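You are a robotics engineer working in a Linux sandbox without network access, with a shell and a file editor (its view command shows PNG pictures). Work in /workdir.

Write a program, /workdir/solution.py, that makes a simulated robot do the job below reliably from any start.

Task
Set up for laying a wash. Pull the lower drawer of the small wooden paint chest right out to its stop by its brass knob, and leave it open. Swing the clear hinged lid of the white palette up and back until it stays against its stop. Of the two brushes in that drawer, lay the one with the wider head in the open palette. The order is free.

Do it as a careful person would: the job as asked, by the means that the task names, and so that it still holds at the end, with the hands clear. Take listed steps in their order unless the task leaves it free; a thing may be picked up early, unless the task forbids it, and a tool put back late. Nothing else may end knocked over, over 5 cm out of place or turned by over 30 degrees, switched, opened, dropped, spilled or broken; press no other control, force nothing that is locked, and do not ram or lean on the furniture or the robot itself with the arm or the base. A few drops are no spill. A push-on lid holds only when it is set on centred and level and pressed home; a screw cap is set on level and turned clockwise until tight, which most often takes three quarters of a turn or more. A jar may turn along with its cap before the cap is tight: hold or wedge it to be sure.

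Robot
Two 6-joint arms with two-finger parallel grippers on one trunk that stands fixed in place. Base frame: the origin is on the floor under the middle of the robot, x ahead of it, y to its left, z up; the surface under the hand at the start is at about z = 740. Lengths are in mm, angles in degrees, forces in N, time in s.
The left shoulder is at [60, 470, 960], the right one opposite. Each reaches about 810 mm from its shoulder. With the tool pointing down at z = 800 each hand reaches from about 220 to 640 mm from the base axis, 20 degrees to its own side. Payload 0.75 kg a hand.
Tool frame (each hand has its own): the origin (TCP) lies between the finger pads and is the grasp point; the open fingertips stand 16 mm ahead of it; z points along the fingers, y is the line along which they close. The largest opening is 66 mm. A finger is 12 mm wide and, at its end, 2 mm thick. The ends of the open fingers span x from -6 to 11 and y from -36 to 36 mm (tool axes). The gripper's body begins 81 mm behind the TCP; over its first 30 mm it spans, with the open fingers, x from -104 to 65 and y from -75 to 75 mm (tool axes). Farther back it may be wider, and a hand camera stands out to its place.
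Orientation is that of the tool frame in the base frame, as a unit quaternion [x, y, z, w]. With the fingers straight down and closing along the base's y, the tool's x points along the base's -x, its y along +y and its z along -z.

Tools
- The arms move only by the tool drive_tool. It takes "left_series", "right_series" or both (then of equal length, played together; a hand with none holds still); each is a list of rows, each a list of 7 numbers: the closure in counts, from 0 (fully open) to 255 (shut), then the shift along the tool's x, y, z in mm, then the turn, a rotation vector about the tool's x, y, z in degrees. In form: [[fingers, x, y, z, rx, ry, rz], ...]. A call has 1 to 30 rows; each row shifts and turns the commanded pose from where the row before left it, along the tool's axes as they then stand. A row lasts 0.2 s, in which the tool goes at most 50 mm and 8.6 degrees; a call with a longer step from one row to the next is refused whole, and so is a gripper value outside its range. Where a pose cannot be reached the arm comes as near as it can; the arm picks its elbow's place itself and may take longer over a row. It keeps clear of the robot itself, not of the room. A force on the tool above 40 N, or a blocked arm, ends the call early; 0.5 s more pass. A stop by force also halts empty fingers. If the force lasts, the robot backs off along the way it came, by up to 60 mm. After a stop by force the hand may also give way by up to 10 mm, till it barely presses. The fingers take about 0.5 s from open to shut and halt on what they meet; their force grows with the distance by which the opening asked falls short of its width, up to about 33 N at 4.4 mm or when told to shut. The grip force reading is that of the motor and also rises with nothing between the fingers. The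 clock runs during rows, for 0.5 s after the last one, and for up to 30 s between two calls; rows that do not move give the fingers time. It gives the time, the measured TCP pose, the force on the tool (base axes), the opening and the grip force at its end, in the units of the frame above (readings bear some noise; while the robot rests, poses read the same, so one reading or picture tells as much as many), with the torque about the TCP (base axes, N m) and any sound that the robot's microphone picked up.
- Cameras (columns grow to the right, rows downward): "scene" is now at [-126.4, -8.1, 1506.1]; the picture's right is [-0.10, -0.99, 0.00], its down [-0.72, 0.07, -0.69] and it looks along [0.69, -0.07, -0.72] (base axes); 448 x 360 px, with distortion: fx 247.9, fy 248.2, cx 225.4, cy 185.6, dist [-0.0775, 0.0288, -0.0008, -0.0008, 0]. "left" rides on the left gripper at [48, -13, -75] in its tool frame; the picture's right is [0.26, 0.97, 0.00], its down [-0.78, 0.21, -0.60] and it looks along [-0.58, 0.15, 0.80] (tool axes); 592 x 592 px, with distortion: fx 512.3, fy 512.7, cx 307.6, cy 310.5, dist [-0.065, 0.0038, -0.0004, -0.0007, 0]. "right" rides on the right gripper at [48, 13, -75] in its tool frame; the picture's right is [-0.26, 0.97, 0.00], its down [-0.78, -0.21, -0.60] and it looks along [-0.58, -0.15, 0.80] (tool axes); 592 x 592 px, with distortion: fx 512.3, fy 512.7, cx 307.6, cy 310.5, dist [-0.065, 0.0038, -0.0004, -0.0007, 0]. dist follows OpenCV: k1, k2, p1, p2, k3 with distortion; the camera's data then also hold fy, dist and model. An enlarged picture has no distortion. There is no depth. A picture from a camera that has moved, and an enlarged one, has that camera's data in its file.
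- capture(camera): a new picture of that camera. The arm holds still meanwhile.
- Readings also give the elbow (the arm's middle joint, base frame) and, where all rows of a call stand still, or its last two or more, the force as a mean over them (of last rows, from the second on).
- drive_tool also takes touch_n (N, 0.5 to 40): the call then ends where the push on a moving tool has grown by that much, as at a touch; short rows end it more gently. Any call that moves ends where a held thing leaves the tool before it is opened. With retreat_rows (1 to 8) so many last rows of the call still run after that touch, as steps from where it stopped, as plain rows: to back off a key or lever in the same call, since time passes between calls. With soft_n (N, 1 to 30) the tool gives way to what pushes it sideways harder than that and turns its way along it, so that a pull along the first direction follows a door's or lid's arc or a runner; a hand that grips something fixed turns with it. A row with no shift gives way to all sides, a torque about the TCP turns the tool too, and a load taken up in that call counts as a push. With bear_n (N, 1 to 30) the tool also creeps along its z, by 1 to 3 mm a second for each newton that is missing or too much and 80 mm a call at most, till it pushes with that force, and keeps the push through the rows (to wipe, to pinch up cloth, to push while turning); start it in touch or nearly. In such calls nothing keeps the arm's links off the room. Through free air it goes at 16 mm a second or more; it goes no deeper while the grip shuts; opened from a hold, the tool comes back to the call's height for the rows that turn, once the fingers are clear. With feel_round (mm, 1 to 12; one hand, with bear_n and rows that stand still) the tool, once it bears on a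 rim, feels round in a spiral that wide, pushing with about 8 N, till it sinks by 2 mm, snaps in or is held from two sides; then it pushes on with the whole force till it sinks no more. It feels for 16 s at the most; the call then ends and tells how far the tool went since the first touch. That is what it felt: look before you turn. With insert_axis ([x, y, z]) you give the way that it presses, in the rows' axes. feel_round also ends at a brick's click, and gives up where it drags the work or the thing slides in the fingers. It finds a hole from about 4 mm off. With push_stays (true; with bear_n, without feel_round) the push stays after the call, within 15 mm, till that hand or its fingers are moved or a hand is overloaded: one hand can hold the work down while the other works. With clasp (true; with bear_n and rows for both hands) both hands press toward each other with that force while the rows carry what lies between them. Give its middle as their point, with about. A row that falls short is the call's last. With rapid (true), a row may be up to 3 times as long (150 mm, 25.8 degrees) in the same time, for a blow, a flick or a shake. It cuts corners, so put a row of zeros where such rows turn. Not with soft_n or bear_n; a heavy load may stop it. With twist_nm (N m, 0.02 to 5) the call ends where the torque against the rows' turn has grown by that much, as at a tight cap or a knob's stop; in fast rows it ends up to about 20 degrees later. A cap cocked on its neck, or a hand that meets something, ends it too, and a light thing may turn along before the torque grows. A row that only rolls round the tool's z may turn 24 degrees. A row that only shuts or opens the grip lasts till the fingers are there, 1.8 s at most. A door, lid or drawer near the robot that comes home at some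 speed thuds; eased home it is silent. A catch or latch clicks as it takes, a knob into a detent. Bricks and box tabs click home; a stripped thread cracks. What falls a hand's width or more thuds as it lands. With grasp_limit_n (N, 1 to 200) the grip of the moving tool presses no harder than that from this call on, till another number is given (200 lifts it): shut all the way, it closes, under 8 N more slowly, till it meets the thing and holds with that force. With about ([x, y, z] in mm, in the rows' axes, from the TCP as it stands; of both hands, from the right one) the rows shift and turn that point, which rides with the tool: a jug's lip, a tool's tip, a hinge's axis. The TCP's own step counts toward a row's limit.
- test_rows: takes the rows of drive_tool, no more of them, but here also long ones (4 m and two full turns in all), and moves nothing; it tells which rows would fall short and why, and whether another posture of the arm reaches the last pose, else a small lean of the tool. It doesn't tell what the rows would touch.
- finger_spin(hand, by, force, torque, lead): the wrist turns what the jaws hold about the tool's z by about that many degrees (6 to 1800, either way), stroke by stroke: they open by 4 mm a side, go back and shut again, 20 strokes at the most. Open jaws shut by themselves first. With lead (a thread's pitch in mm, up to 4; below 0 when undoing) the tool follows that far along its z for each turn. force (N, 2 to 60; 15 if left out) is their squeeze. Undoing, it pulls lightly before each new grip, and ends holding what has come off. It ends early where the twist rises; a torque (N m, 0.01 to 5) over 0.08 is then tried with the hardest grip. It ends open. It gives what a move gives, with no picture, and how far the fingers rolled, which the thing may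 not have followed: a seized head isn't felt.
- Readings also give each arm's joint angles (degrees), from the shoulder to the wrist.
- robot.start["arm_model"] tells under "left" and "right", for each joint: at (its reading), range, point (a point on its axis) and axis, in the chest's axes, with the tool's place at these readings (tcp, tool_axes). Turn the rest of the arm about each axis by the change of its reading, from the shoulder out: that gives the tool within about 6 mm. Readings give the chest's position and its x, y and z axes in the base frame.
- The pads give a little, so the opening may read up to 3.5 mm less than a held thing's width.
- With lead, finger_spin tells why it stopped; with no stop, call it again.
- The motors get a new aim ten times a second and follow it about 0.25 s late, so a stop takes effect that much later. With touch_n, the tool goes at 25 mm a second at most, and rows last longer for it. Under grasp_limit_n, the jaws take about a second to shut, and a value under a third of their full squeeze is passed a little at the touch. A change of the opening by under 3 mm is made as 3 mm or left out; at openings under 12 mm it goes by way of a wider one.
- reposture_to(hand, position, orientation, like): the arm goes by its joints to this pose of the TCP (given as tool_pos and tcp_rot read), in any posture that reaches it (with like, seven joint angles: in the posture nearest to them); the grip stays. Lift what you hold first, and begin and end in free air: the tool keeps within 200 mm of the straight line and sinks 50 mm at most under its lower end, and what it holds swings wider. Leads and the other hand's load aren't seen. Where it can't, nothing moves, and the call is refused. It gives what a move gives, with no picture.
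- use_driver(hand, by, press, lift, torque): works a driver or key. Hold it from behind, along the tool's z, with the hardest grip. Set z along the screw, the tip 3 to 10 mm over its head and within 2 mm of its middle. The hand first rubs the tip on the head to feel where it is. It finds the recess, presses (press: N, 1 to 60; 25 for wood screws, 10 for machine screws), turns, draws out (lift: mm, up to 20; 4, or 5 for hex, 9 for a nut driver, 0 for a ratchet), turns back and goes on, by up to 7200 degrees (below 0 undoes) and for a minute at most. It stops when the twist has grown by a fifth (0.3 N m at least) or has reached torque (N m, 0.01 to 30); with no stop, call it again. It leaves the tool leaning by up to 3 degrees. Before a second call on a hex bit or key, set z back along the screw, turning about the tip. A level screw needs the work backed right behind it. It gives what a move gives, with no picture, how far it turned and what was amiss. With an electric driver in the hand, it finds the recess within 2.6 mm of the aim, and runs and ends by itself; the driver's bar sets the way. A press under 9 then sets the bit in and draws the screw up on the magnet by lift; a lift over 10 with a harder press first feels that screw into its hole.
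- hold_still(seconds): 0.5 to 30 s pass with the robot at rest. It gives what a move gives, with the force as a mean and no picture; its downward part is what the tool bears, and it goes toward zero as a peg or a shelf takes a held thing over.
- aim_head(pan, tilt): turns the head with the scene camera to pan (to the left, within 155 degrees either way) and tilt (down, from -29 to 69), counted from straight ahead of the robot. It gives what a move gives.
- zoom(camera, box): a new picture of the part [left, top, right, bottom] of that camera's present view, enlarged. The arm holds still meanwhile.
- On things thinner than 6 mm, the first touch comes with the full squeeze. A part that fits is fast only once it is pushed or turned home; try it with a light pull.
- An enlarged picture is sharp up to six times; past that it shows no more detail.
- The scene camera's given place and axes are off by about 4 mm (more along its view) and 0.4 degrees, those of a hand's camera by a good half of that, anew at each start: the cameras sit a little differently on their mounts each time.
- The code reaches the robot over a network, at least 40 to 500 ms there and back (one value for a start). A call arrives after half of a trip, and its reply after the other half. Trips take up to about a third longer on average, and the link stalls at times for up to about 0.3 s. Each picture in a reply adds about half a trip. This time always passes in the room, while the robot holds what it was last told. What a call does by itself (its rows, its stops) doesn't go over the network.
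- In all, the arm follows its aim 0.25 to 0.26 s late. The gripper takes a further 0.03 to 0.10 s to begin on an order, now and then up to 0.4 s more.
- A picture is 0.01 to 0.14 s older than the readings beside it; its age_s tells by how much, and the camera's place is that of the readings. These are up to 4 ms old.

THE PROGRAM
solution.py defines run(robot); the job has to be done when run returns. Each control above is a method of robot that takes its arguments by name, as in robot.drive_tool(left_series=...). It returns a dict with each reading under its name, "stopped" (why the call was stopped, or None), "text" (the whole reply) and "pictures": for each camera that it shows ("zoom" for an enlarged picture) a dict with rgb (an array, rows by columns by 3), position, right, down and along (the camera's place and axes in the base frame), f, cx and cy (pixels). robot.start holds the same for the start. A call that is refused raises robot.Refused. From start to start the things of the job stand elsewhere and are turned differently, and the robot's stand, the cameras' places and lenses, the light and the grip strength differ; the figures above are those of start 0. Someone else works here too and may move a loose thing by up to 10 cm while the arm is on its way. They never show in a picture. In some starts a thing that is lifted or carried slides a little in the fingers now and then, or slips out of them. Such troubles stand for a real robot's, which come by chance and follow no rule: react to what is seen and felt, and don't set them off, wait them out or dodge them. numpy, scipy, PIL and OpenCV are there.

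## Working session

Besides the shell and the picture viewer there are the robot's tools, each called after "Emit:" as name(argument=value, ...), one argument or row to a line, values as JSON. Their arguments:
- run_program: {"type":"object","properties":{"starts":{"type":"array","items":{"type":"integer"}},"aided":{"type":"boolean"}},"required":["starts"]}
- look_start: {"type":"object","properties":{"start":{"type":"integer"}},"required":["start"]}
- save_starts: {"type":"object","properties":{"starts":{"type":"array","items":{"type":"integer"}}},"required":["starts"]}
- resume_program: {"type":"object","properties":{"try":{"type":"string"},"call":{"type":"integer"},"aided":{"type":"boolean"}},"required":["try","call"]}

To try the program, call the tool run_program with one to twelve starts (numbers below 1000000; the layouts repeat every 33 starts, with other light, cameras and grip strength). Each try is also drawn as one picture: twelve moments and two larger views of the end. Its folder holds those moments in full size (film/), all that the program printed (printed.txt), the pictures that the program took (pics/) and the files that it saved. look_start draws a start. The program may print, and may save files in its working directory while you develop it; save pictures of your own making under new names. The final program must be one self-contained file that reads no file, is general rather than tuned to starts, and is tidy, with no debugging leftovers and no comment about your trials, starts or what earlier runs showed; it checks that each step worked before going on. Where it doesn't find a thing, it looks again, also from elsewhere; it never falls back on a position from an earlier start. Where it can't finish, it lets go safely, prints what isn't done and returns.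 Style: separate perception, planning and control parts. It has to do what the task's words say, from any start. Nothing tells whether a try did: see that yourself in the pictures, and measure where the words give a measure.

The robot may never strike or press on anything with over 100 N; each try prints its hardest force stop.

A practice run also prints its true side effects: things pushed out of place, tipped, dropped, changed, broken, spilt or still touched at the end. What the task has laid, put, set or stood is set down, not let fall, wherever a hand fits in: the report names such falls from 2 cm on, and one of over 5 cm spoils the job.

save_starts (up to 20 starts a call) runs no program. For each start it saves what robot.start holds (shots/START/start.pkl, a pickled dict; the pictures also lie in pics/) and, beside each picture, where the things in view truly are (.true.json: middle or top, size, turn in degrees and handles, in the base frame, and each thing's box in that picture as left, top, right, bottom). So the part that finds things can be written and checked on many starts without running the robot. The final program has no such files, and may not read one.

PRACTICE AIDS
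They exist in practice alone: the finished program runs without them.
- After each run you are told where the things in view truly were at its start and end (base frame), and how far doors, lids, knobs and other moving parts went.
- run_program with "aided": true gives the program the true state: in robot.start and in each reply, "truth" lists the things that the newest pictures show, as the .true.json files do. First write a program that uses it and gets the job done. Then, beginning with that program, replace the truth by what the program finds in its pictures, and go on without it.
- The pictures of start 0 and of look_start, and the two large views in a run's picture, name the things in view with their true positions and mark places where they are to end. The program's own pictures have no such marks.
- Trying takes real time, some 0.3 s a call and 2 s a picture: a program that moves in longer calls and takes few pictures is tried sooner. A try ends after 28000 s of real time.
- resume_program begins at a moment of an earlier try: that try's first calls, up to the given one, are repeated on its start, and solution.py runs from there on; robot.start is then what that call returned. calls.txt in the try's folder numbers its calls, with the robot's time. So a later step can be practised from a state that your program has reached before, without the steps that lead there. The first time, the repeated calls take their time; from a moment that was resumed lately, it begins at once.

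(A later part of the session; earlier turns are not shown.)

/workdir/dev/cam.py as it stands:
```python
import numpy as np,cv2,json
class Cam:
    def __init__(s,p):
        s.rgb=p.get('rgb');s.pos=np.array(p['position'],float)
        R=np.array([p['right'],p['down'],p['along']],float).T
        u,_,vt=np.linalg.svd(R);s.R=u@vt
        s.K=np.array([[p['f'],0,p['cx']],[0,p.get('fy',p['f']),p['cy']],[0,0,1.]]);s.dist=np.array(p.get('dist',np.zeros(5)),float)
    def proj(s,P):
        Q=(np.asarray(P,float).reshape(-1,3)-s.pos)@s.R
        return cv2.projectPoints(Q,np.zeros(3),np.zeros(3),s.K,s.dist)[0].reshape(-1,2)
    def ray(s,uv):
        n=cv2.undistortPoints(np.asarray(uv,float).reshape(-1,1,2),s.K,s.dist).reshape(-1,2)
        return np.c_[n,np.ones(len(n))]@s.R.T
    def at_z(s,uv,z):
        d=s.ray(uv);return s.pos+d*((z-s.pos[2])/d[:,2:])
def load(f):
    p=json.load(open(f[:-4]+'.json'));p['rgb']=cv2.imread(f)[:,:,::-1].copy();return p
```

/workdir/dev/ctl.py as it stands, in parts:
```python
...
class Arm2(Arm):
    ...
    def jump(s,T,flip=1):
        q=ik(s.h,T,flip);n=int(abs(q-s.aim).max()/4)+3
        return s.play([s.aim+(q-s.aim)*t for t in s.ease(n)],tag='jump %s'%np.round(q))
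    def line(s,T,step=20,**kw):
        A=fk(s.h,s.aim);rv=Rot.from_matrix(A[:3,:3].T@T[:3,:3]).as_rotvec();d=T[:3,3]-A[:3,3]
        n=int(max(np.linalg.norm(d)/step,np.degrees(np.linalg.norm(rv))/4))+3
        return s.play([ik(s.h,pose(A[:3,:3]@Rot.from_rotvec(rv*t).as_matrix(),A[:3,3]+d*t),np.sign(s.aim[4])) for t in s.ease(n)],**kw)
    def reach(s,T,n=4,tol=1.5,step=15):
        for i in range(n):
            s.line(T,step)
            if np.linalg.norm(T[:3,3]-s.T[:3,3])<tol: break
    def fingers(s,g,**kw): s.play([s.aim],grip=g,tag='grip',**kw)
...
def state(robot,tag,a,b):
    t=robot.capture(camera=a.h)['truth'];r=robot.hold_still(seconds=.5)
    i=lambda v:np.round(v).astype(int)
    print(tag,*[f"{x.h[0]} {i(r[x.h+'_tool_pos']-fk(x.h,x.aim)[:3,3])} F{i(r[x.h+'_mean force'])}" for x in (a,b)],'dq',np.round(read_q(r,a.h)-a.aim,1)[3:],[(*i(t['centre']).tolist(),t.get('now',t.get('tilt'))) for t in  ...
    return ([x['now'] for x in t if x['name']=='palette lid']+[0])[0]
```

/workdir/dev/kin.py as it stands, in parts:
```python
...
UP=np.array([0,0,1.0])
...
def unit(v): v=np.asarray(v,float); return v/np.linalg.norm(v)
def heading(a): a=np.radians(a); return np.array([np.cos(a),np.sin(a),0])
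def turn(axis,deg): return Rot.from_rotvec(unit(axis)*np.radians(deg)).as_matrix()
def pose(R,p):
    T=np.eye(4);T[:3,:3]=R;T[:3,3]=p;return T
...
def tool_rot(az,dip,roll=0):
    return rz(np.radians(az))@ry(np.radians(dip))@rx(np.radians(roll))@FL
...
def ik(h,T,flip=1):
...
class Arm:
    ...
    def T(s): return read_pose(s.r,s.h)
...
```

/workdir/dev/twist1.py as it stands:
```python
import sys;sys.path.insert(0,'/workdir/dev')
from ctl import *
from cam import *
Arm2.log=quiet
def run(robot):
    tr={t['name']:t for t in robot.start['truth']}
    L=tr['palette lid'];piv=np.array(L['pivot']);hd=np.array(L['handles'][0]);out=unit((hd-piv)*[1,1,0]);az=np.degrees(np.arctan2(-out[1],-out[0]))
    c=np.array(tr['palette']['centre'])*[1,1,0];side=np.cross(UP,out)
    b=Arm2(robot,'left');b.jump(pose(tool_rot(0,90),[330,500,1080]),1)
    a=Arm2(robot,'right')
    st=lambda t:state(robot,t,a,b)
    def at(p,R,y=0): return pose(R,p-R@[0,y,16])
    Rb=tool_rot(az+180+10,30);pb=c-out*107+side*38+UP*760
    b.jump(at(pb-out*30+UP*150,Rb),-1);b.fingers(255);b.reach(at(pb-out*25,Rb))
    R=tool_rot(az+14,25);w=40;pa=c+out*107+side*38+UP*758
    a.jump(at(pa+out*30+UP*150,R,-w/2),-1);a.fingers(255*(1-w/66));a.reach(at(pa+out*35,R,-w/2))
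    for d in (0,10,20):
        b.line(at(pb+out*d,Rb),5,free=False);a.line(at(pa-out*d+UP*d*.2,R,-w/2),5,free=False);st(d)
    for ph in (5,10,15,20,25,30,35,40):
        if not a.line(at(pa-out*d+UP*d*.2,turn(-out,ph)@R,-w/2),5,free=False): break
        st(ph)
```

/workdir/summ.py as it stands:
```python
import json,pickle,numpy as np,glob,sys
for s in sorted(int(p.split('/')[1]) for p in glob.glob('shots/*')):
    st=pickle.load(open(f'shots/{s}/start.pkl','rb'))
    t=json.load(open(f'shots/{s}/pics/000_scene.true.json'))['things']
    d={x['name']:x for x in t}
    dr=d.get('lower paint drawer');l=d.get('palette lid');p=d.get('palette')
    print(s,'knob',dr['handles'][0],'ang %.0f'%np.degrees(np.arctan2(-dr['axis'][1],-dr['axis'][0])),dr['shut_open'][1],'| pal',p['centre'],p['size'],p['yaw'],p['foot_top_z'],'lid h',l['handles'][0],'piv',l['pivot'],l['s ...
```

```bash
cd /workdir; cp solution.py dev/twist1.py
cat > solution.py <<'E'
import sys;sys.path.insert(0,'/workdir/dev')
from ctl import *
from cam import *
Arm2.log=quiet
def run(robot):
    a=Arm2(robot,'right');b=Arm2(robot,'left');a.grip=100
    st=lambda t:state(robot,t,a,b)
    out=heading(-111)
    b.line(pose(b.T[:3,:3],b.T[:3,3]-out*50),5)
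    a.line(pose(a.T[:3,:3],a.T[:3,3]+out*15-UP*10),5);st('down')
    a.line(pose(a.T[:3,:3],a.T[:3,3]+out*40),5);st('off')
    tr={t['name']:t for t in robot.capture(camera='right')['truth']}
    b.line(pose(b.T[:3,:3],b.T[:3,3]+UP*200));b.jump(pose(tool_rot(0,90),[330,500,1080]),1)
    L=tr['palette lid'];piv=np.array(L['pivot']);hd=np.array(L['handles'][0]);out=unit((hd-piv)*[1,1,0]);az=np.degrees(np.arctan2(-out[1],-out[0]))
    R=tool_rot(az,20,-90)
    def tip(p,R): return pose(R,p-R@[0,-33*np.sign(R[2,1]),16])
    a.line(pose(a.T[:3,:3],a.T[:3,3]+UP*60));a.fingers(0)
    a.jump(tip(hd+out*30+UP*40,R),-1)
    a.reach(tip(hd+out*30-UP*16,R))
    a.reach(tip(hd-out*5-UP*16,R));st('in')
    ax=np.cross(out,UP)
    a.line(tip(hd-out*6+UP*5,R),5);st(0)
    for th in (6,15,30,45,60,70,80,90,100,108):
        p=piv+turn(ax,th)@(hd-out*min(6+th,30)-piv)
        a.line(tip(p,tool_rot(az,20+th*.1,-90)),10);st(th)
E
```

```text
(no output)
```

Emit:
resume_program(
  try="runs/016_start16",
  call=49,
  aided=true,
)

```text
start 16: the program crashed; ended at 164 s after 45 calls; force stops 0; side effects: palette was pushed out of place; palette lid is still touched; lower drawer was not taken as far as it goes; picture: runs/017_start16/film.png
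truly, at the start (base frame, mm): lower paint drawer middle [784.0, -241.0, 769.0], slid to 0.0 (shut 0.0, open 155.0); palette lid middle [403.0, 29.0, 784.0], turned to -0.0 degrees (shut 0.0, open 109.0); palette middle [404.0, 32.0, 756.0], turned -110.0 degrees
truly, at the end (base frame, mm): lower paint drawer middle [784.0, -241.0, 769.0], slid to 0.0 (shut 0.0, open 155.0); palette lid middle [478.0, 192.0, 871.0], turned to 64.9 degrees (shut 0.0, open 109.0); palette middle [440.0, 109.0, 756.0], turned -115.0 degrees
truly, parts that move: lower paint drawer slides from 0 (shut) to 155 (open) mm: 0 at the start, 0 to 0 on the way, 0 at the end; palette lid turns from 0 (shut) to 109 (open) degrees: -0 at the start, -0 to 64.9 on the way, 64.9 at the end; upper paint drawer slides from 0 (shut) to 155 (open) mm: 0 at the start, 0 to 0 on the way, 0 at the end
down r [ 0 -1  0] F[ 7 10 10] l [1 0 0] F[-11   2   6] dq [ 0.  -0.1 -0.2] [(421, 43, 789, 2.6), (422, 44, 756, 0)]
off r [ 0 -1  0] F[ 8 10  0] l [1 0 0] F[-8  2  5] dq [0. 0. 0.] [(421, 43, 789, 2.6), (422, 44, 756, 0)]
in r [0 0 0] F[-7 -8  7] l [-3  0  0] F[5 0 0] dq [0. 0. 0.] [(421, 43, 789, 2.6), (422, 44, 756, 0)]
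0 r [-1  0  0] F[  8   6 -13] l [-3  0  0] F[5 0 0] dq [0. 0. 0.] [(422, 45, 796, 5.7), (422, 44, 756, 0)]
6 r [0 1 1] F[ -3  -4 -10] l [-3  0  0] F[5 0 0] dq [-0.1  0.   0.1] [(424, 49, 807, 11.7), (422, 44, 756, 0)]
15 r [0 1 1] F[ -2  -4 -10] l [-3  0  1] F[4 0 0] dq [-0.1  0.   0. ] [(431, 66, 823, 20.3), (425, 52, 756, 0)]
30 r [0 1 1] F[ 0 -3 -8] l [-4  0  1] F[3 0 0] dq [0.  0.4 0. ] [(441, 93, 843, 33.4), (428, 62, 756, 0)]
45 r [0 0 0] F[ -8 -14   3] l [-3  0  1] F[3 0 0] dq [0. 0. 0.] [(448, 116, 857, 44.8), (428, 67, 756, 0)]
60 r [1 1 1] F[-12 -14   5] l [-4  0  1] F[3 0 0] dq [-1.3 -0.2  1.3] [(458, 149, 865, 53.7), (429, 86, 756, 0)]
70 r [0 0 0] F[-14 -17   3] l [-4  0  1] F[3 0 0] dq [-0.2 -0.1  0.1] [(470, 174, 866, 55.3), (440, 109, 756, 0)]
80 r [0 0 0] F[-15 -21   6] l [-4  0  1] F[2 0 0] dq [-0.1  0.   0. ] [(478, 192, 871, 64.9), (440, 109, 756, 0)]
Traceback (most recent call last):
  File "solution.py", line 25, in run
    a.line(tip(p,tool_rot(az,20+th*.1,-90)),10);st(th)
    ~~~~~~^^^^^^^^^^^^^^^^^^^^^^^^^^^^^^^^^^^^^
  File "/workdir/dev/ctl.py", line 43, in line
    return s.play([ik(s.h,pose(A[:3,:3]@Rot.from_rotvec(rv*t).as_matrix(),A[:3,3]+d*t),np.sign(s.aim[4])) for t in s.ease(n)],**kw)
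           ~~~~~~^^^^^^^^^^^^^^^^^^^^^^^^^^^^^^^^^^^^^^^^^^^^^^^^^^^^^^^^^^^^^^^^^^^^^^^^^^^^^^^^^^^^^^^^^^^^^^^^^^^^^^^^^^^^^^^^^^
  File "/workdir/dev/ctl.py", line 18, in play
    s.s=np.clip(s.s+(q-prev)/0.06,-1,1);prev=q
                     ~^~~~~
TypeError: unsupported operand type(s) for -: 'NoneType' and 'float'
```

```bash
cd /workdir
grep -n capture runs/017_start16/calls.txt | tail -13 | tr '\n' ';'
cat > solution.py <<'E'
import sys;sys.path.insert(0,'/workdir/dev')
from ctl import *
from cam import *
Arm2.log=quiet
def run(robot):
    a=Arm2(robot,'right');b=Arm2(robot,'left')
    def st(tag):
        t=robot.capture(camera='scene')['truth']
        print(tag,[(*np.round(t['centre']).astype(int).tolist(),t.get('now',t.get('yaw'))) for t in t if 'palette' in t['name']]);return {x['name']:x for x in t}
    st('start');out=heading(-112)
    a.line(pose(a.T[:3,:3],a.T[:3,3]-UP*20),5);robot.hold_still(seconds=10);st('down')
    a.line(pose(a.T[:3,:3],a.T[:3,3]+out*60),10);tr=st('off')
    cam=Cam(robot.capture(camera='scene')['pictures']['scene']);u,v=cam.proj(np.array(tr['palette']['centre'])+UP*80-out*60)[0]
    z=lambda:robot.zoom(camera='scene',box=[u-75,v-60,u+75,v+60])
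    z()
    L=tr['palette lid'];piv=np.array(L['pivot']);out=heading(tr['palette']['yaw']);az=tr['palette']['yaw']+180;ax=np.cross(out,UP)
    def at(p,R): return pose(R,p-R@[0,0,16])
    a.fingers(255)
    R=tool_rot(az-15,12,0)
    P=lambda th,r:piv+turn(ax,th)@(out*r+UP*22)
    a.jump(at(P(13,280),R),-1);a.line(at(P(13,205),R));st('in')
    for th in range(20,116,8):
        T=at(P(th,205+(th-20)*.08),R)
        if ik('right',T) is None: break
        a.line(T,10);st(th)
    a.line(pose(R,a.T[:3,3]+out*150));a.jump(pose(tool_rot(0,90),[330,-500,1080]),1);st('end');z()
E
```

```text
48:48 83.9 s capture;52:52 91.2 s capture;55:55 95.9 s capture;57:57 97.5 s capture;69:69 131.4 s capture;72:72 135.4 s capture;75:75 139.1 s capture;78:78 142.9 s capture;81:81 147.2 s capture;84:84 151.3 s capture;87:87 155.4 s capture;90:90 159.2 s capture;93:93 163.0 s capture;
```

```bash
cd /workdir; ls; ls dev runs; cat solution.py
```

```text
dev
mont.py
pics
runs
shots
solution.py
start0
summ.py
v
dev:
__pycache__
cam.py
ctl.py
fitfr.py
kin.py
knob.py
twist1.py

runs:
003_start0
004_start2
005_start2
006_start2
007_start0
007_start10
007_start11
008_start2
009_start16
010_start16
010_start17
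010_start3
011_start16
012_start16
012_start17
013_start16
014_start16
015_start18
016_start16
017_start16
import sys;sys.path.insert(0,'/workdir/dev')
from ctl import *
from cam import *
Arm2.log=quiet
def run(robot):
    a=Arm2(robot,'right');b=Arm2(robot,'left')
    def st(tag):
        t=robot.capture(camera='scene')['truth']
        print(tag,[(*np.round(t['centre']).astype(int).tolist(),t.get('now',t.get('yaw'))) for t in t if 'palette' in t['name']]);return {x['name']:x for x in t}
    st('start');out=heading(-112)
    a.line(pose(a.T[:3,:3],a.T[:3,3]-UP*20),5);robot.hold_still(seconds=10);st('down')
    a.line(pose(a.T[:3,:3],a.T[:3,3]+out*60),10);tr=st('off')
    cam=Cam(robot.capture(camera='scene')['pictures']['scene']);u,v=cam.proj(np.array(tr['palette']['centre'])+UP*80-out*60)[0]
    z=lambda:robot.zoom(camera='scene',box=[u-75,v-60,u+75,v+60])
    z()
    L=tr['palette lid'];piv=np.array(L['pivot']);out=heading(tr['palette']['yaw']);az=tr['palette']['yaw']+180;ax=np.cross(out,UP)
    def at(p,R): return pose(R,p-R@[0,0,16])
    a.fingers(255)
    R=tool_rot(az-15,12,0)
    P=lambda th,r:piv+turn(ax,th)@(out*r+UP*22)
    a.jump(at(P(13,280),R),-1);a.line(at(P(13,205),R));st('in')
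    for th in range(20,116,8):
        T=at(P(th,205+(th-20)*.08),R)
        if ik('right',T) is None: break
        a.line(T,10);st(th)
    a.line(pose(R,a.T[:3,3]+out*150));a.jump(pose(tool_rot(0,90),[330,-500,1080]),1);st('end');z()
```

```bash
cd /workdir; cat dev/kin.py dev/ctl.py dev/cam.py dev/knob.py dev/twist1.py; python3 summ.py
```

```text
import numpy as np
from scipy.spatial.transform import Rotation as Rot
SIDE={'left':1.0,'right':-1.0}
UP=np.array([0,0,1.0])
LOW=np.array([-175,-104,2,-175,-105,-175.]);HIGH=np.array([175,70,178,175,126,175.])
def unit(v): v=np.asarray(v,float); return v/np.linalg.norm(v)
def heading(a): a=np.radians(a); return np.array([np.cos(a),np.sin(a),0])
def turn(axis,deg): return Rot.from_rotvec(unit(axis)*np.radians(deg)).as_matrix()
def pose(R,p):
    T=np.eye(4);T[:3,:3]=R;T[:3,3]=p;return T
def rx(a): c,s=np.cos(a),np.sin(a); return np.array([[1,0,0],[0,c,-s],[0,s,c]])
def ry(a): c,s=np.cos(a),np.sin(a); return np.array([[c,0,s],[0,1,0],[-s,0,c]])
def rz(a): c,s=np.cos(a),np.sin(a); return np.array([[c,-s,0],[s,c,0],[0,0,1]])
FL=ry(np.pi/2)
def tool_rot(az,dip,roll=0):
    return rz(np.radians(az))@ry(np.radians(dip))@rx(np.radians(roll))@FL
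def shoulder(h): return np.array([60,470*SIDE[h],960.])
def signs(h): s=-SIDE[h]; return np.array([s,1,1,s,1,s])
def fk(h,q):
    a=np.radians(np.asarray(q)*signs(h))
    R=rz(a[0])@ry(a[1]); e=shoulder(h)+R@[59.55,0,300]
    R=R@ry(a[2]-np.pi/2); w=e+R[:,0]*300
    R=R@rx(a[3])@ry(a[4])@rx(a[5])
    return pose(R@FL,w+R[:,0]*199.8)
def ik(h,T,flip=1):
    w=T[:3,3]-199.8*T[:3,2]-shoulder(h)
    a0=np.arctan2(w[1],w[0]); r=np.hypot(w[0],w[1]); d=np.hypot(r,w[2]); L=np.hypot(59.55,300)
    if d>L+300-1: return None
    el=np.arctan2(w[2],r)+np.arccos((L*L+d*d-9e4)/(2*L*d))
    a1=np.arctan2(300,59.55)-el
    fp=np.arctan2(L*np.sin(el)-w[2],r-L*np.cos(el))
    a2=fp-a1+np.pi/2
    M=(rz(a0)@ry(fp)).T@T[:3,:3]@FL.T
    a4=flip*np.arccos(np.clip(M[0,0],-1,1))
    a3=np.arctan2(flip*M[1,0],-flip*M[2,0]); a5=np.arctan2(flip*M[0,1],flip*M[0,2])
    return np.degrees([a0,a1,a2,a3,a4,a5])*signs(h)
def read_pose(r,h): return pose(Rot.from_quat(r[h+'_tcp_rot']).as_matrix(),r[h+'_tool_pos'])
def read_q(r,h): return np.delete(np.array(r[h+'_joint angles']),2)
class Arm:
    def __init__(s,robot,h):
        s.robot=robot;s.h=h;s.r=robot.start;s.cmd=read_pose(s.r,h);s.grip=0 if s.r[h+'_gripper_width']>60 else 255
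    @property
    def T(s): return read_pose(s.r,s.h)
    @property
    def q(s): return read_q(s.r,s.h)
    def log(s,tag):
        r=s.r;h=s.h
        e=s.T[:3,3]-s.cmd[:3,3]
        extra=[l for l in r['text'].split('\n') if not l.startswith(('left_','right_','clock','chest','head','left joints','right joints'))]
        print(f"{tag} t={r['clock']} p={r[h+'_tool_pos']} e={np.round(e,1)} F={r[h+'_contact_force']} w={r[h+'_gripper_width']} g={r[h+'_grasp_force']} q={np.round(s.q).astype(int)}",r['stopped'] or '',extra or '')
    def jump(s,T,flip=None):
        qs=[q for q in (ik(s.h,T,f) for f in ([flip] if flip else [1,-1])) if q is not None and (q>LOW).all() and (q<HIGH).all()]
        q=min(qs,key=lambda q:abs(q[3])+.5*abs(q[5]))
        s.r=s.robot.reposture_to(hand=s.h,position=T[:3,3].tolist(),orientation=Rot.from_matrix(T[:3,:3]).as_quat().tolist(),like=np.insert(q,2,0).tolist())
        s.cmd=T.copy(); s.log('jump %s'%np.round(q))
    def go(s,Ts,step=30,grip=None,tag='go',rest=0,**kw):
        if isinstance(Ts,np.ndarray): Ts=[Ts]
        if grip is not None: s.grip=grip
        rows=[];A=s.cmd
        for B in Ts:
            rv=Rot.from_matrix(A[:3,:3].T@B[:3,:3]).as_rotvec(); d=B[:3,3]-A[:3,3]
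            n=int(max(1,np.ceil(np.linalg.norm(d)/step),np.ceil(np.degrees(np.linalg.norm(rv))/6)))
            for k in range(n):
                R=A[:3,:3]@Rot.from_rotvec(rv*k/n).as_matrix()
                rows.append([s.grip]+(R.T@d/n).tolist()+np.degrees(rv/n).tolist())
            A=B
        rows+=[[s.grip,0,0,0,0,0,0]]*rest
        s.cmd=A.copy()
        for k in range(0,len(rows),30):
            s.r=s.robot.drive_tool(**{s.h+'_series':rows[k:k+30]},**kw)
            if s.r['stopped']:
                s.log(tag); s.cmd=s.T; return False
        s.log(tag); return True
    def settle(s,p,n=3,tol=1.5):
        for i in range(n):
            e=p-s.T[:3,3]
            if np.linalg.norm(e)<tol: break
            s.go(pose(s.cmd[:3,:3],s.cmd[:3,3]+e),8,tag='settle')
from kin import *
def lag(h,q,s):
    a=np.radians(q);e=(59.55*np.cos(a[1])+300*np.sin(a[1]))/300;cf=np.sin(a[1]+a[2])
    sag=np.array([0,e+.75*cf,.45*cf,0,0,0])
    band=np.array([.12,.1+abs(.45*e+.72*cf),.1+.5*cf,.1,.2,.1])
    return sag-s*band
class Arm2(Arm):
    def __init__(s,robot,h):
        super().__init__(robot,h);s.s=np.zeros(6);s.aim=s.q
    def log(s,tag):
        r=s.r;h=s.h
        extra=[l for l in r['text'].split('\n') if not l.startswith(('left_','right_','clock','chest','head','left joints','right joints'))]
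        print(f"{tag} t={r['clock']} p={r[h+'_tool_pos']} e={np.round(s.T[:3,3]-fk(h,s.aim)[:3,3],1)} F={r[h+'_contact_force']} w={r[h+'_gripper_width']} q={np.round(s.q).astype(int)}",extra or '')
    def play(s,qs,free=True,grip=None,tag='go',**kw):
        if grip is not None: s.grip=grip
        A=fk(s.h,s.aim-lag(s.h,s.aim,s.s));rows=[];prev=s.aim
        for q in qs:
            s.s=np.clip(s.s+(q-prev)/0.06,-1,1);prev=q
            B=fk(s.h,q-lag(s.h,q,s.s))
            rv=Rot.from_matrix(A[:3,:3].T@B[:3,:3]).as_rotvec(); d=B[:3,3]-A[:3,3]
            n=int(max(1,np.ceil(np.linalg.norm(d)/48),np.ceil(np.degrees(np.linalg.norm(rv))/8.4)))
            for k in range(n):
                R=A[:3,:3]@Rot.from_rotvec(rv*k/n).as_matrix()
                rows.append([s.grip]+(R.T@d/n).tolist()+np.degrees(rv/n).tolist())
            A=B
        s.aim=prev
        for k in range(0,len(rows),30):
            s.r=s.robot.drive_tool(**{s.h+'_series':rows[k:k+30]},**kw)
            if s.r['stopped']: break
        s.log(tag)
        if s.r['stopped']:
            s.s=np.array([0,1.,1,0,0,0]);s.aim=s.q;return False
        if free: s.aim=s.q
        return True
    def ease(s,n):
        t=np.linspace(0,1,n+2)[1:];return t*t*(3-2*t)
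    def jump(s,T,flip=1):
        q=ik(s.h,T,flip);n=int(abs(q-s.aim).max()/4)+3
        return s.play([s.aim+(q-s.aim)*t for t in s.ease(n)],tag='jump %s'%np.round(q))
    def line(s,T,step=20,**kw):
        A=fk(s.h,s.aim);rv=Rot.from_matrix(A[:3,:3].T@T[:3,:3]).as_rotvec();d=T[:3,3]-A[:3,3]
        n=int(max(np.linalg.norm(d)/step,np.degrees(np.linalg.norm(rv))/4))+3
        return s.play([ik(s.h,pose(A[:3,:3]@Rot.from_rotvec(rv*t).as_matrix(),A[:3,3]+d*t),np.sign(s.aim[4])) for t in s.ease(n)],**kw)
    def reach(s,T,n=4,tol=1.5,step=15):
        for i in range(n):
            s.line(T,step)
            if np.linalg.norm(T[:3,3]-s.T[:3,3])<tol: break
    def fingers(s,g,**kw): s.play([s.aim],grip=g,tag='grip',**kw)
def quiet(s,t):
    x=[l for l in s.r['text'].split('\n') if not l.startswith(('left_','right_','clock','chest','head','left joints','right joints','stops so'))]
    if x: print(x)
def state(robot,tag,a,b):
    t=robot.capture(camera=a.h)['truth'];r=robot.hold_still(seconds=.5)
    i=lambda v:np.round(v).astype(int)
    print(tag,*[f"{x.h[0]} {i(r[x.h+'_tool_pos']-fk(x.h,x.aim)[:3,3])} F{i(r[x.h+'_mean force'])}" for x in (a,b)],'dq',np.round(read_q(r,a.h)-a.aim,1)[3:],[(*i(t['centre']).tolist(),t.get('now',t.get('tilt'))) for t in t if 'palette' in t['name']])
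    return ([x['now'] for x in t if x['name']=='palette lid']+[0])[0]
import numpy as np,cv2,json
class Cam:
    def __init__(s,p):
        s.rgb=p.get('rgb');s.pos=np.array(p['position'],float)
        R=np.array([p['right'],p['down'],p['along']],float).T
        u,_,vt=np.linalg.svd(R);s.R=u@vt
        s.K=np.array([[p['f'],0,p['cx']],[0,p.get('fy',p['f']),p['cy']],[0,0,1.]]);s.dist=np.array(p.get('dist',np.zeros(5)),float)
    def proj(s,P):
        Q=(np.asarray(P,float).reshape(-1,3)-s.pos)@s.R
        return cv2.projectPoints(Q,np.zeros(3),np.zeros(3),s.K,s.dist)[0].reshape(-1,2)
    def ray(s,uv):
        n=cv2.undistortPoints(np.asarray(uv,float).reshape(-1,1,2),s.K,s.dist).reshape(-1,2)
        return np.c_[n,np.ones(len(n))]@s.R.T
    def at_z(s,uv,z):
        d=s.ray(uv);return s.pos+d*((z-s.pos[2])/d[:,2:])
def load(f):
    p=json.load(open(f[:-4]+'.json'));p['rgb']=cv2.imread(f)[:,:,::-1].copy();return p
import numpy as np,cv2
from cam import *
def knob_px(rgb):
    f=cv2.GaussianBlur(rgb.astype(np.float32),(0,0),1.2)+4
    y=(f[...,1]-f[...,2])/(f[...,1]+f[...,2])
    m=cv2.morphologyEx((y>0.27).astype(np.uint8),cv2.MORPH_OPEN,np.ones((3,3)))
    out=[]
    for c in cv2.findContours(m,cv2.RETR_EXTERNAL,cv2.CHAIN_APPROX_NONE)[0]:
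        h=cv2.convexHull(c);A=cv2.contourArea(h);(u,v),r=cv2.minEnclosingCircle(h)
        if A>900 and A/(np.pi*r*r)>0.75: out.append(h.reshape(-1,2))
    return out,y
def knob_pos(pic,D=21.2):
    c=Cam(pic);res=[]
    for h in knob_px(c.rgb)[0]:
        d=c.ray(h);d/=np.linalg.norm(d,axis=1)[:,None]
        n=np.linalg.lstsq(d,np.ones(len(d)),rcond=None)[0];ang=np.arccos(1/np.linalg.norm(n))
        res.append(c.pos+n/np.linalg.norm(n)*D/2/np.tan(ang))
    return sorted(res,key=lambda p:p[2])
if __name__=='__main__':
    import glob
    for f in sorted(glob.glob('runs/004_start2/pics/*_right.png'))[2:9]:
        r=knob_pos(load(f));print(f,np.round(r,1).tolist(),np.linalg.norm(r[0]-r[1]) if len(r)==2 else '')
import sys;sys.path.insert(0,'/workdir/dev')
from ctl import *
from cam import *
Arm2.log=quiet
def run(robot):
    tr={t['name']:t for t in robot.start['truth']}
    L=tr['palette lid'];piv=np.array(L['pivot']);hd=np.array(L['handles'][0]);out=unit((hd-piv)*[1,1,0]);az=np.degrees(np.arctan2(-out[1],-out[0]))
    c=np.array(tr['palette']['centre'])*[1,1,0];side=np.cross(UP,out)
    b=Arm2(robot,'left');b.jump(pose(tool_rot(0,90),[330,500,1080]),1)
    a=Arm2(robot,'right')
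    st=lambda t:state(robot,t,a,b)
    def at(p,R,y=0): return pose(R,p-R@[0,y,16])
    Rb=tool_rot(az+180+10,30);pb=c-out*107+side*38+UP*760
    b.jump(at(pb-out*30+UP*150,Rb),-1);b.fingers(255);b.reach(at(pb-out*25,Rb))
    R=tool_rot(az+14,25);w=40;pa=c+out*107+side*38+UP*758
    a.jump(at(pa+out*30+UP*150,R,-w/2),-1);a.fingers(255*(1-w/66));a.reach(at(pa+out*35,R,-w/2))
    for d in (0,10,20):
        b.line(at(pb+out*d,Rb),5,free=False);a.line(at(pa-out*d+UP*d*.2,R,-w/2),5,free=False);st(d)
    for ph in (5,10,15,20,25,30,35,40):
        if not a.line(at(pa-out*d+UP*d*.2,turn(-out,ph)@R,-w/2),5,free=False): break
        st(ph)
0 knob [727.0, -300.0, 781.0] ang 5 155.0 | pal [447.0, -77.0, 756.0] [214.0, 312.0, 33.0] 175.0 [740.0, 773.0] lid h [326.0, -67.0, 780.0] piv [560.0, -86.0, 753.0] 109.0 []
1 knob [627.0, -299.0, 781.0] ang 5 155.0 | pal [419.0, 103.0, 756.0] [214.0, 312.0, 33.0] -55.0 [740.0, 773.0] lid h [488.0, 3.0, 780.0] piv [355.0, 196.0, 753.0] 109.0 []
2 knob [677.0, -250.0, 781.0] ang 5 155.0 | pal [389.0, 111.0, 756.0] [214.0, 312.0, 33.0] -172.0 [740.0, 773.0] lid h [269.0, 93.0, 780.0] piv [501.0, 127.0, 753.0] 109.0 []
3 knob [627.0, -250.0, 781.0] ang 5 155.0 | pal [392.0, 180.0, 756.0] [214.0, 312.0, 33.0] -113.0 [740.0, 773.0] lid h [344.0, 69.0, 780.0] piv [437.0, 284.0, 753.0] 109.0 []
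4 knob [677.0, -300.0, 781.0] ang 5 155.0 | pal [339.0, 19.0, 756.0] [214.0, 312.0, 33.0] -178.0 [740.0, 773.0] lid h [218.0, 15.0, 780.0] piv [452.0, 22.0, 753.0] 109.0 []
5 knob [577.0, -250.0, 781.0] ang 5 155.0 | pal [396.0, 215.0, 756.0] [214.0, 312.0, 33.0] -65.0 [740.0, 773.0] lid h [448.0, 105.0, 780.0] piv [348.0, 317.0, 753.0] 109.0 []
6 knob [726.0, 303.0, 781.0] ang 49 155.0 | pal [291.0, 366.0, 756.0] [214.0, 312.0, 33.0] 107.0 [740.0, 773.0] lid h [256.0, 481.0, 780.0] piv [324.0, 257.0, 753.0] 109.0 []
7 knob [677.0, -200.0, 781.0] ang 5 155.0 | pal [405.0, 181.0, 756.0] [214.0, 312.0, 33.0] 90.0 [740.0, 773.0] lid h [406.0, 302.0, 780.0] piv [404.0, 68.0, 753.0] 109.0 []
8 knob [627.0, -200.0, 781.0] ang 5 155.0 | pal [465.0, -11.0, 756.0] [214.0, 312.0, 33.0] -174.0 [740.0, 773.0] lid h [345.0, -24.0, 780.0] piv [577.0, 1.0, 753.0] 109.0 []
9 knob [627.0, -249.0, 781.0] ang 5 155.0 | pal [405.0, 29.0, 756.0] [214.0, 312.0, 33.0] 107.0 [740.0, 773.0] lid h [370.0, 145.0, 780.0] piv [437.0, -79.0, 753.0] 109.0 []
10 knob [727.0, -249.0, 781.0] ang 5 155.0 | pal [450.0, -7.0, 756.0] [214.0, 312.0, 33.0] -70.0 [740.0, 773.0] lid h [492.0, -120.0, 780.0] piv [411.0, 99.0, 753.0] 109.0 []
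11 knob [727.0, -250.0, 781.0] ang 5 155.0 | pal [508.0, 201.0, 756.0] [214.0, 312.0, 33.0] -87.0 [740.0, 773.0] lid h [515.0, 80.0, 780.0] piv [502.0, 314.0, 753.0] 109.0 []
12 knob [627.0, -299.0, 781.0] ang 5 155.0 | pal [397.0, 143.0, 756.0] [214.0, 312.0, 33.0] -161.0 [740.0, 773.0] lid h [283.0, 104.0, 780.0] piv [504.0, 180.0, 753.0] 109.0 []
13 knob [627.0, -200.0, 781.0] ang 5 155.0 | pal [387.0, 103.0, 756.0] [214.0, 312.0, 33.0] 32.0 [740.0, 773.0] lid h [490.0, 166.0, 780.0] piv [291.0, 44.0, 753.0] 109.0 []
14 knob [627.0, -300.0, 781.0] ang 5 155.0 | pal [414.0, 99.0, 756.0] [214.0, 312.0, 33.0] 28.0 [740.0, 773.0] lid h [521.0, 155.0, 780.0] piv [314.0, 47.0, 753.0] 109.0 []
15 knob [677.0, -200.0, 781.0] ang 5 155.0 | pal [416.0, 220.0, 756.0] [214.0, 312.0, 33.0] -128.0 [740.0, 773.0] lid h [342.0, 124.0, 780.0] piv [485.0, 309.0, 753.0] 109.0 []
16 knob [677.0, -250.0, 781.0] ang 5 155.0 | pal [404.0, 32.0, 756.0] [214.0, 312.0, 33.0] -110.0 [740.0, 773.0] lid h [363.0, -82.0, 780.0] piv [443.0, 138.0, 753.0] 109.0 []
17 knob [677.0, -350.0, 781.0] ang 5 155.0 | pal [380.0, 44.0, 756.0] [214.0, 312.0, 33.0] -93.0 [740.0, 773.0] lid h [373.0, -77.0, 780.0] piv [387.0, 157.0, 753.0] 109.0 []
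18 knob [627.0, -300.0, 781.0] ang 5 155.0 | pal [471.0, 76.0, 756.0] [214.0, 312.0, 33.0] -173.0 [740.0, 773.0] lid h [351.0, 61.0, 780.0] piv [583.0, 89.0, 753.0] 109.0 []
19 knob [677.0, -299.0, 781.0] ang 5 155.0 | pal [458.0, 18.0, 756.0] [214.0, 312.0, 33.0] 28.0 [740.0, 773.0] lid h [564.0, 76.0, 780.0] piv [359.0, -36.0, 753.0] 109.0 []
20 knob [727.0, -250.0, 781.0] ang 5 155.0 | pal [448.0, 180.0, 756.0] [214.0, 312.0, 33.0] -2.0 [740.0, 773.0] lid h [569.0, 175.0, 780.0] piv [335.0, 184.0, 753.0] 109.0 []
21 knob [627.0, -250.0, 781.0] ang 5 155.0 | pal [371.0, -26.0, 756.0] [214.0, 312.0, 33.0] 12.0 [740.0, 773.0] lid h [489.0, -1.0, 780.0] piv [260.0, -50.0, 753.0] 109.0 []
22 knob [677.0, -200.0, 781.0] ang 5 155.0 | pal [396.0, 18.0, 756.0] [214.0, 312.0, 33.0] -141.0 [740.0, 773.0] lid h [302.0, -58.0, 780.0] piv [484.0, 88.0, 753.0] 109.0 []
23 knob [627.0, -249.0, 781.0] ang 5 155.0 | pal [414.0, -7.0, 756.0] [214.0, 312.0, 33.0] -11.0 [740.0, 773.0] lid h [533.0, -30.0, 780.0] piv [303.0, 14.0, 753.0] 109.0 ['test board', 'upper paint drawer']
24 knob [677.0, -250.0, 781.0] ang 5 155.0 | pal [407.0, 151.0, 756.0] [214.0, 312.0, 33.0] -106.0 [740.0, 773.0] lid h [373.0, 35.0, 780.0] piv [439.0, 259.0, 753.0] 109.0 []
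25 knob [677.0, -200.0, 781.0] ang 5 155.0 | pal [429.0, 17.0, 756.0] [214.0, 312.0, 33.0] 27.0 [740.0, 773.0] lid h [537.0, 71.0, 780.0] piv [328.0, -34.0, 753.0] 109.0 []
26 knob [677.0, -250.0, 781.0] ang 5 155.0 | pal [391.0, -35.0, 756.0] [214.0, 312.0, 33.0] -90.0 [740.0, 773.0] lid h [391.0, -156.0, 780.0] piv [391.0, 78.0, 753.0] 109.0 []
27 knob [627.0, -250.0, 781.0] ang 5 155.0 | pal [403.0, 207.0, 756.0] [214.0, 312.0, 33.0] -142.0 [740.0, 773.0] lid h [307.0, 133.0, 780.0] piv [493.0, 276.0, 753.0] 109.0 []
28 knob [677.0, -200.0, 781.0] ang 5 155.0 | pal [410.0, 170.0, 756.0] [214.0, 312.0, 33.0] 174.0 [740.0, 773.0] lid h [290.0, 182.0, 780.0] piv [523.0, 159.0, 753.0] 109.0 []
29 knob [677.0, -250.0, 781.0] ang 5 155.0 | pal [475.0, 156.0, 756.0] [214.0, 312.0, 33.0] -65.0 [740.0, 773.0] lid h [527.0, 46.0, 780.0] piv [427.0, 258.0, 753.0] 109.0 []
30 knob [677.0, -249.0, 781.0] ang 5 155.0 | pal [408.0, 72.0, 756.0] [214.0, 312.0, 33.0] 3.0 [740.0, 773.0] lid h [529.0, 78.0, 780.0] piv [295.0, 66.0, 753.0] 109.0 []
31 knob [727.0, -250.0, 781.0] ang 5 155.0 | pal [555.0, 159.0, 756.0] [214.0, 312.0, 33.0] -62.0 [740.0, 773.0] lid h [612.0, 52.0, 780.0] piv [502.0, 259.0, 753.0] 109.0 []
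32 knob [677.0, -200.0, 781.0] ang 5 155.0 | pal [444.0, 138.0, 756.0] [214.0, 312.0, 33.0] 83.0 [740.0, 773.0] lid h [459.0, 258.0, 780.0] piv [430.0, 26.0, 753.0] 109.0 []
```

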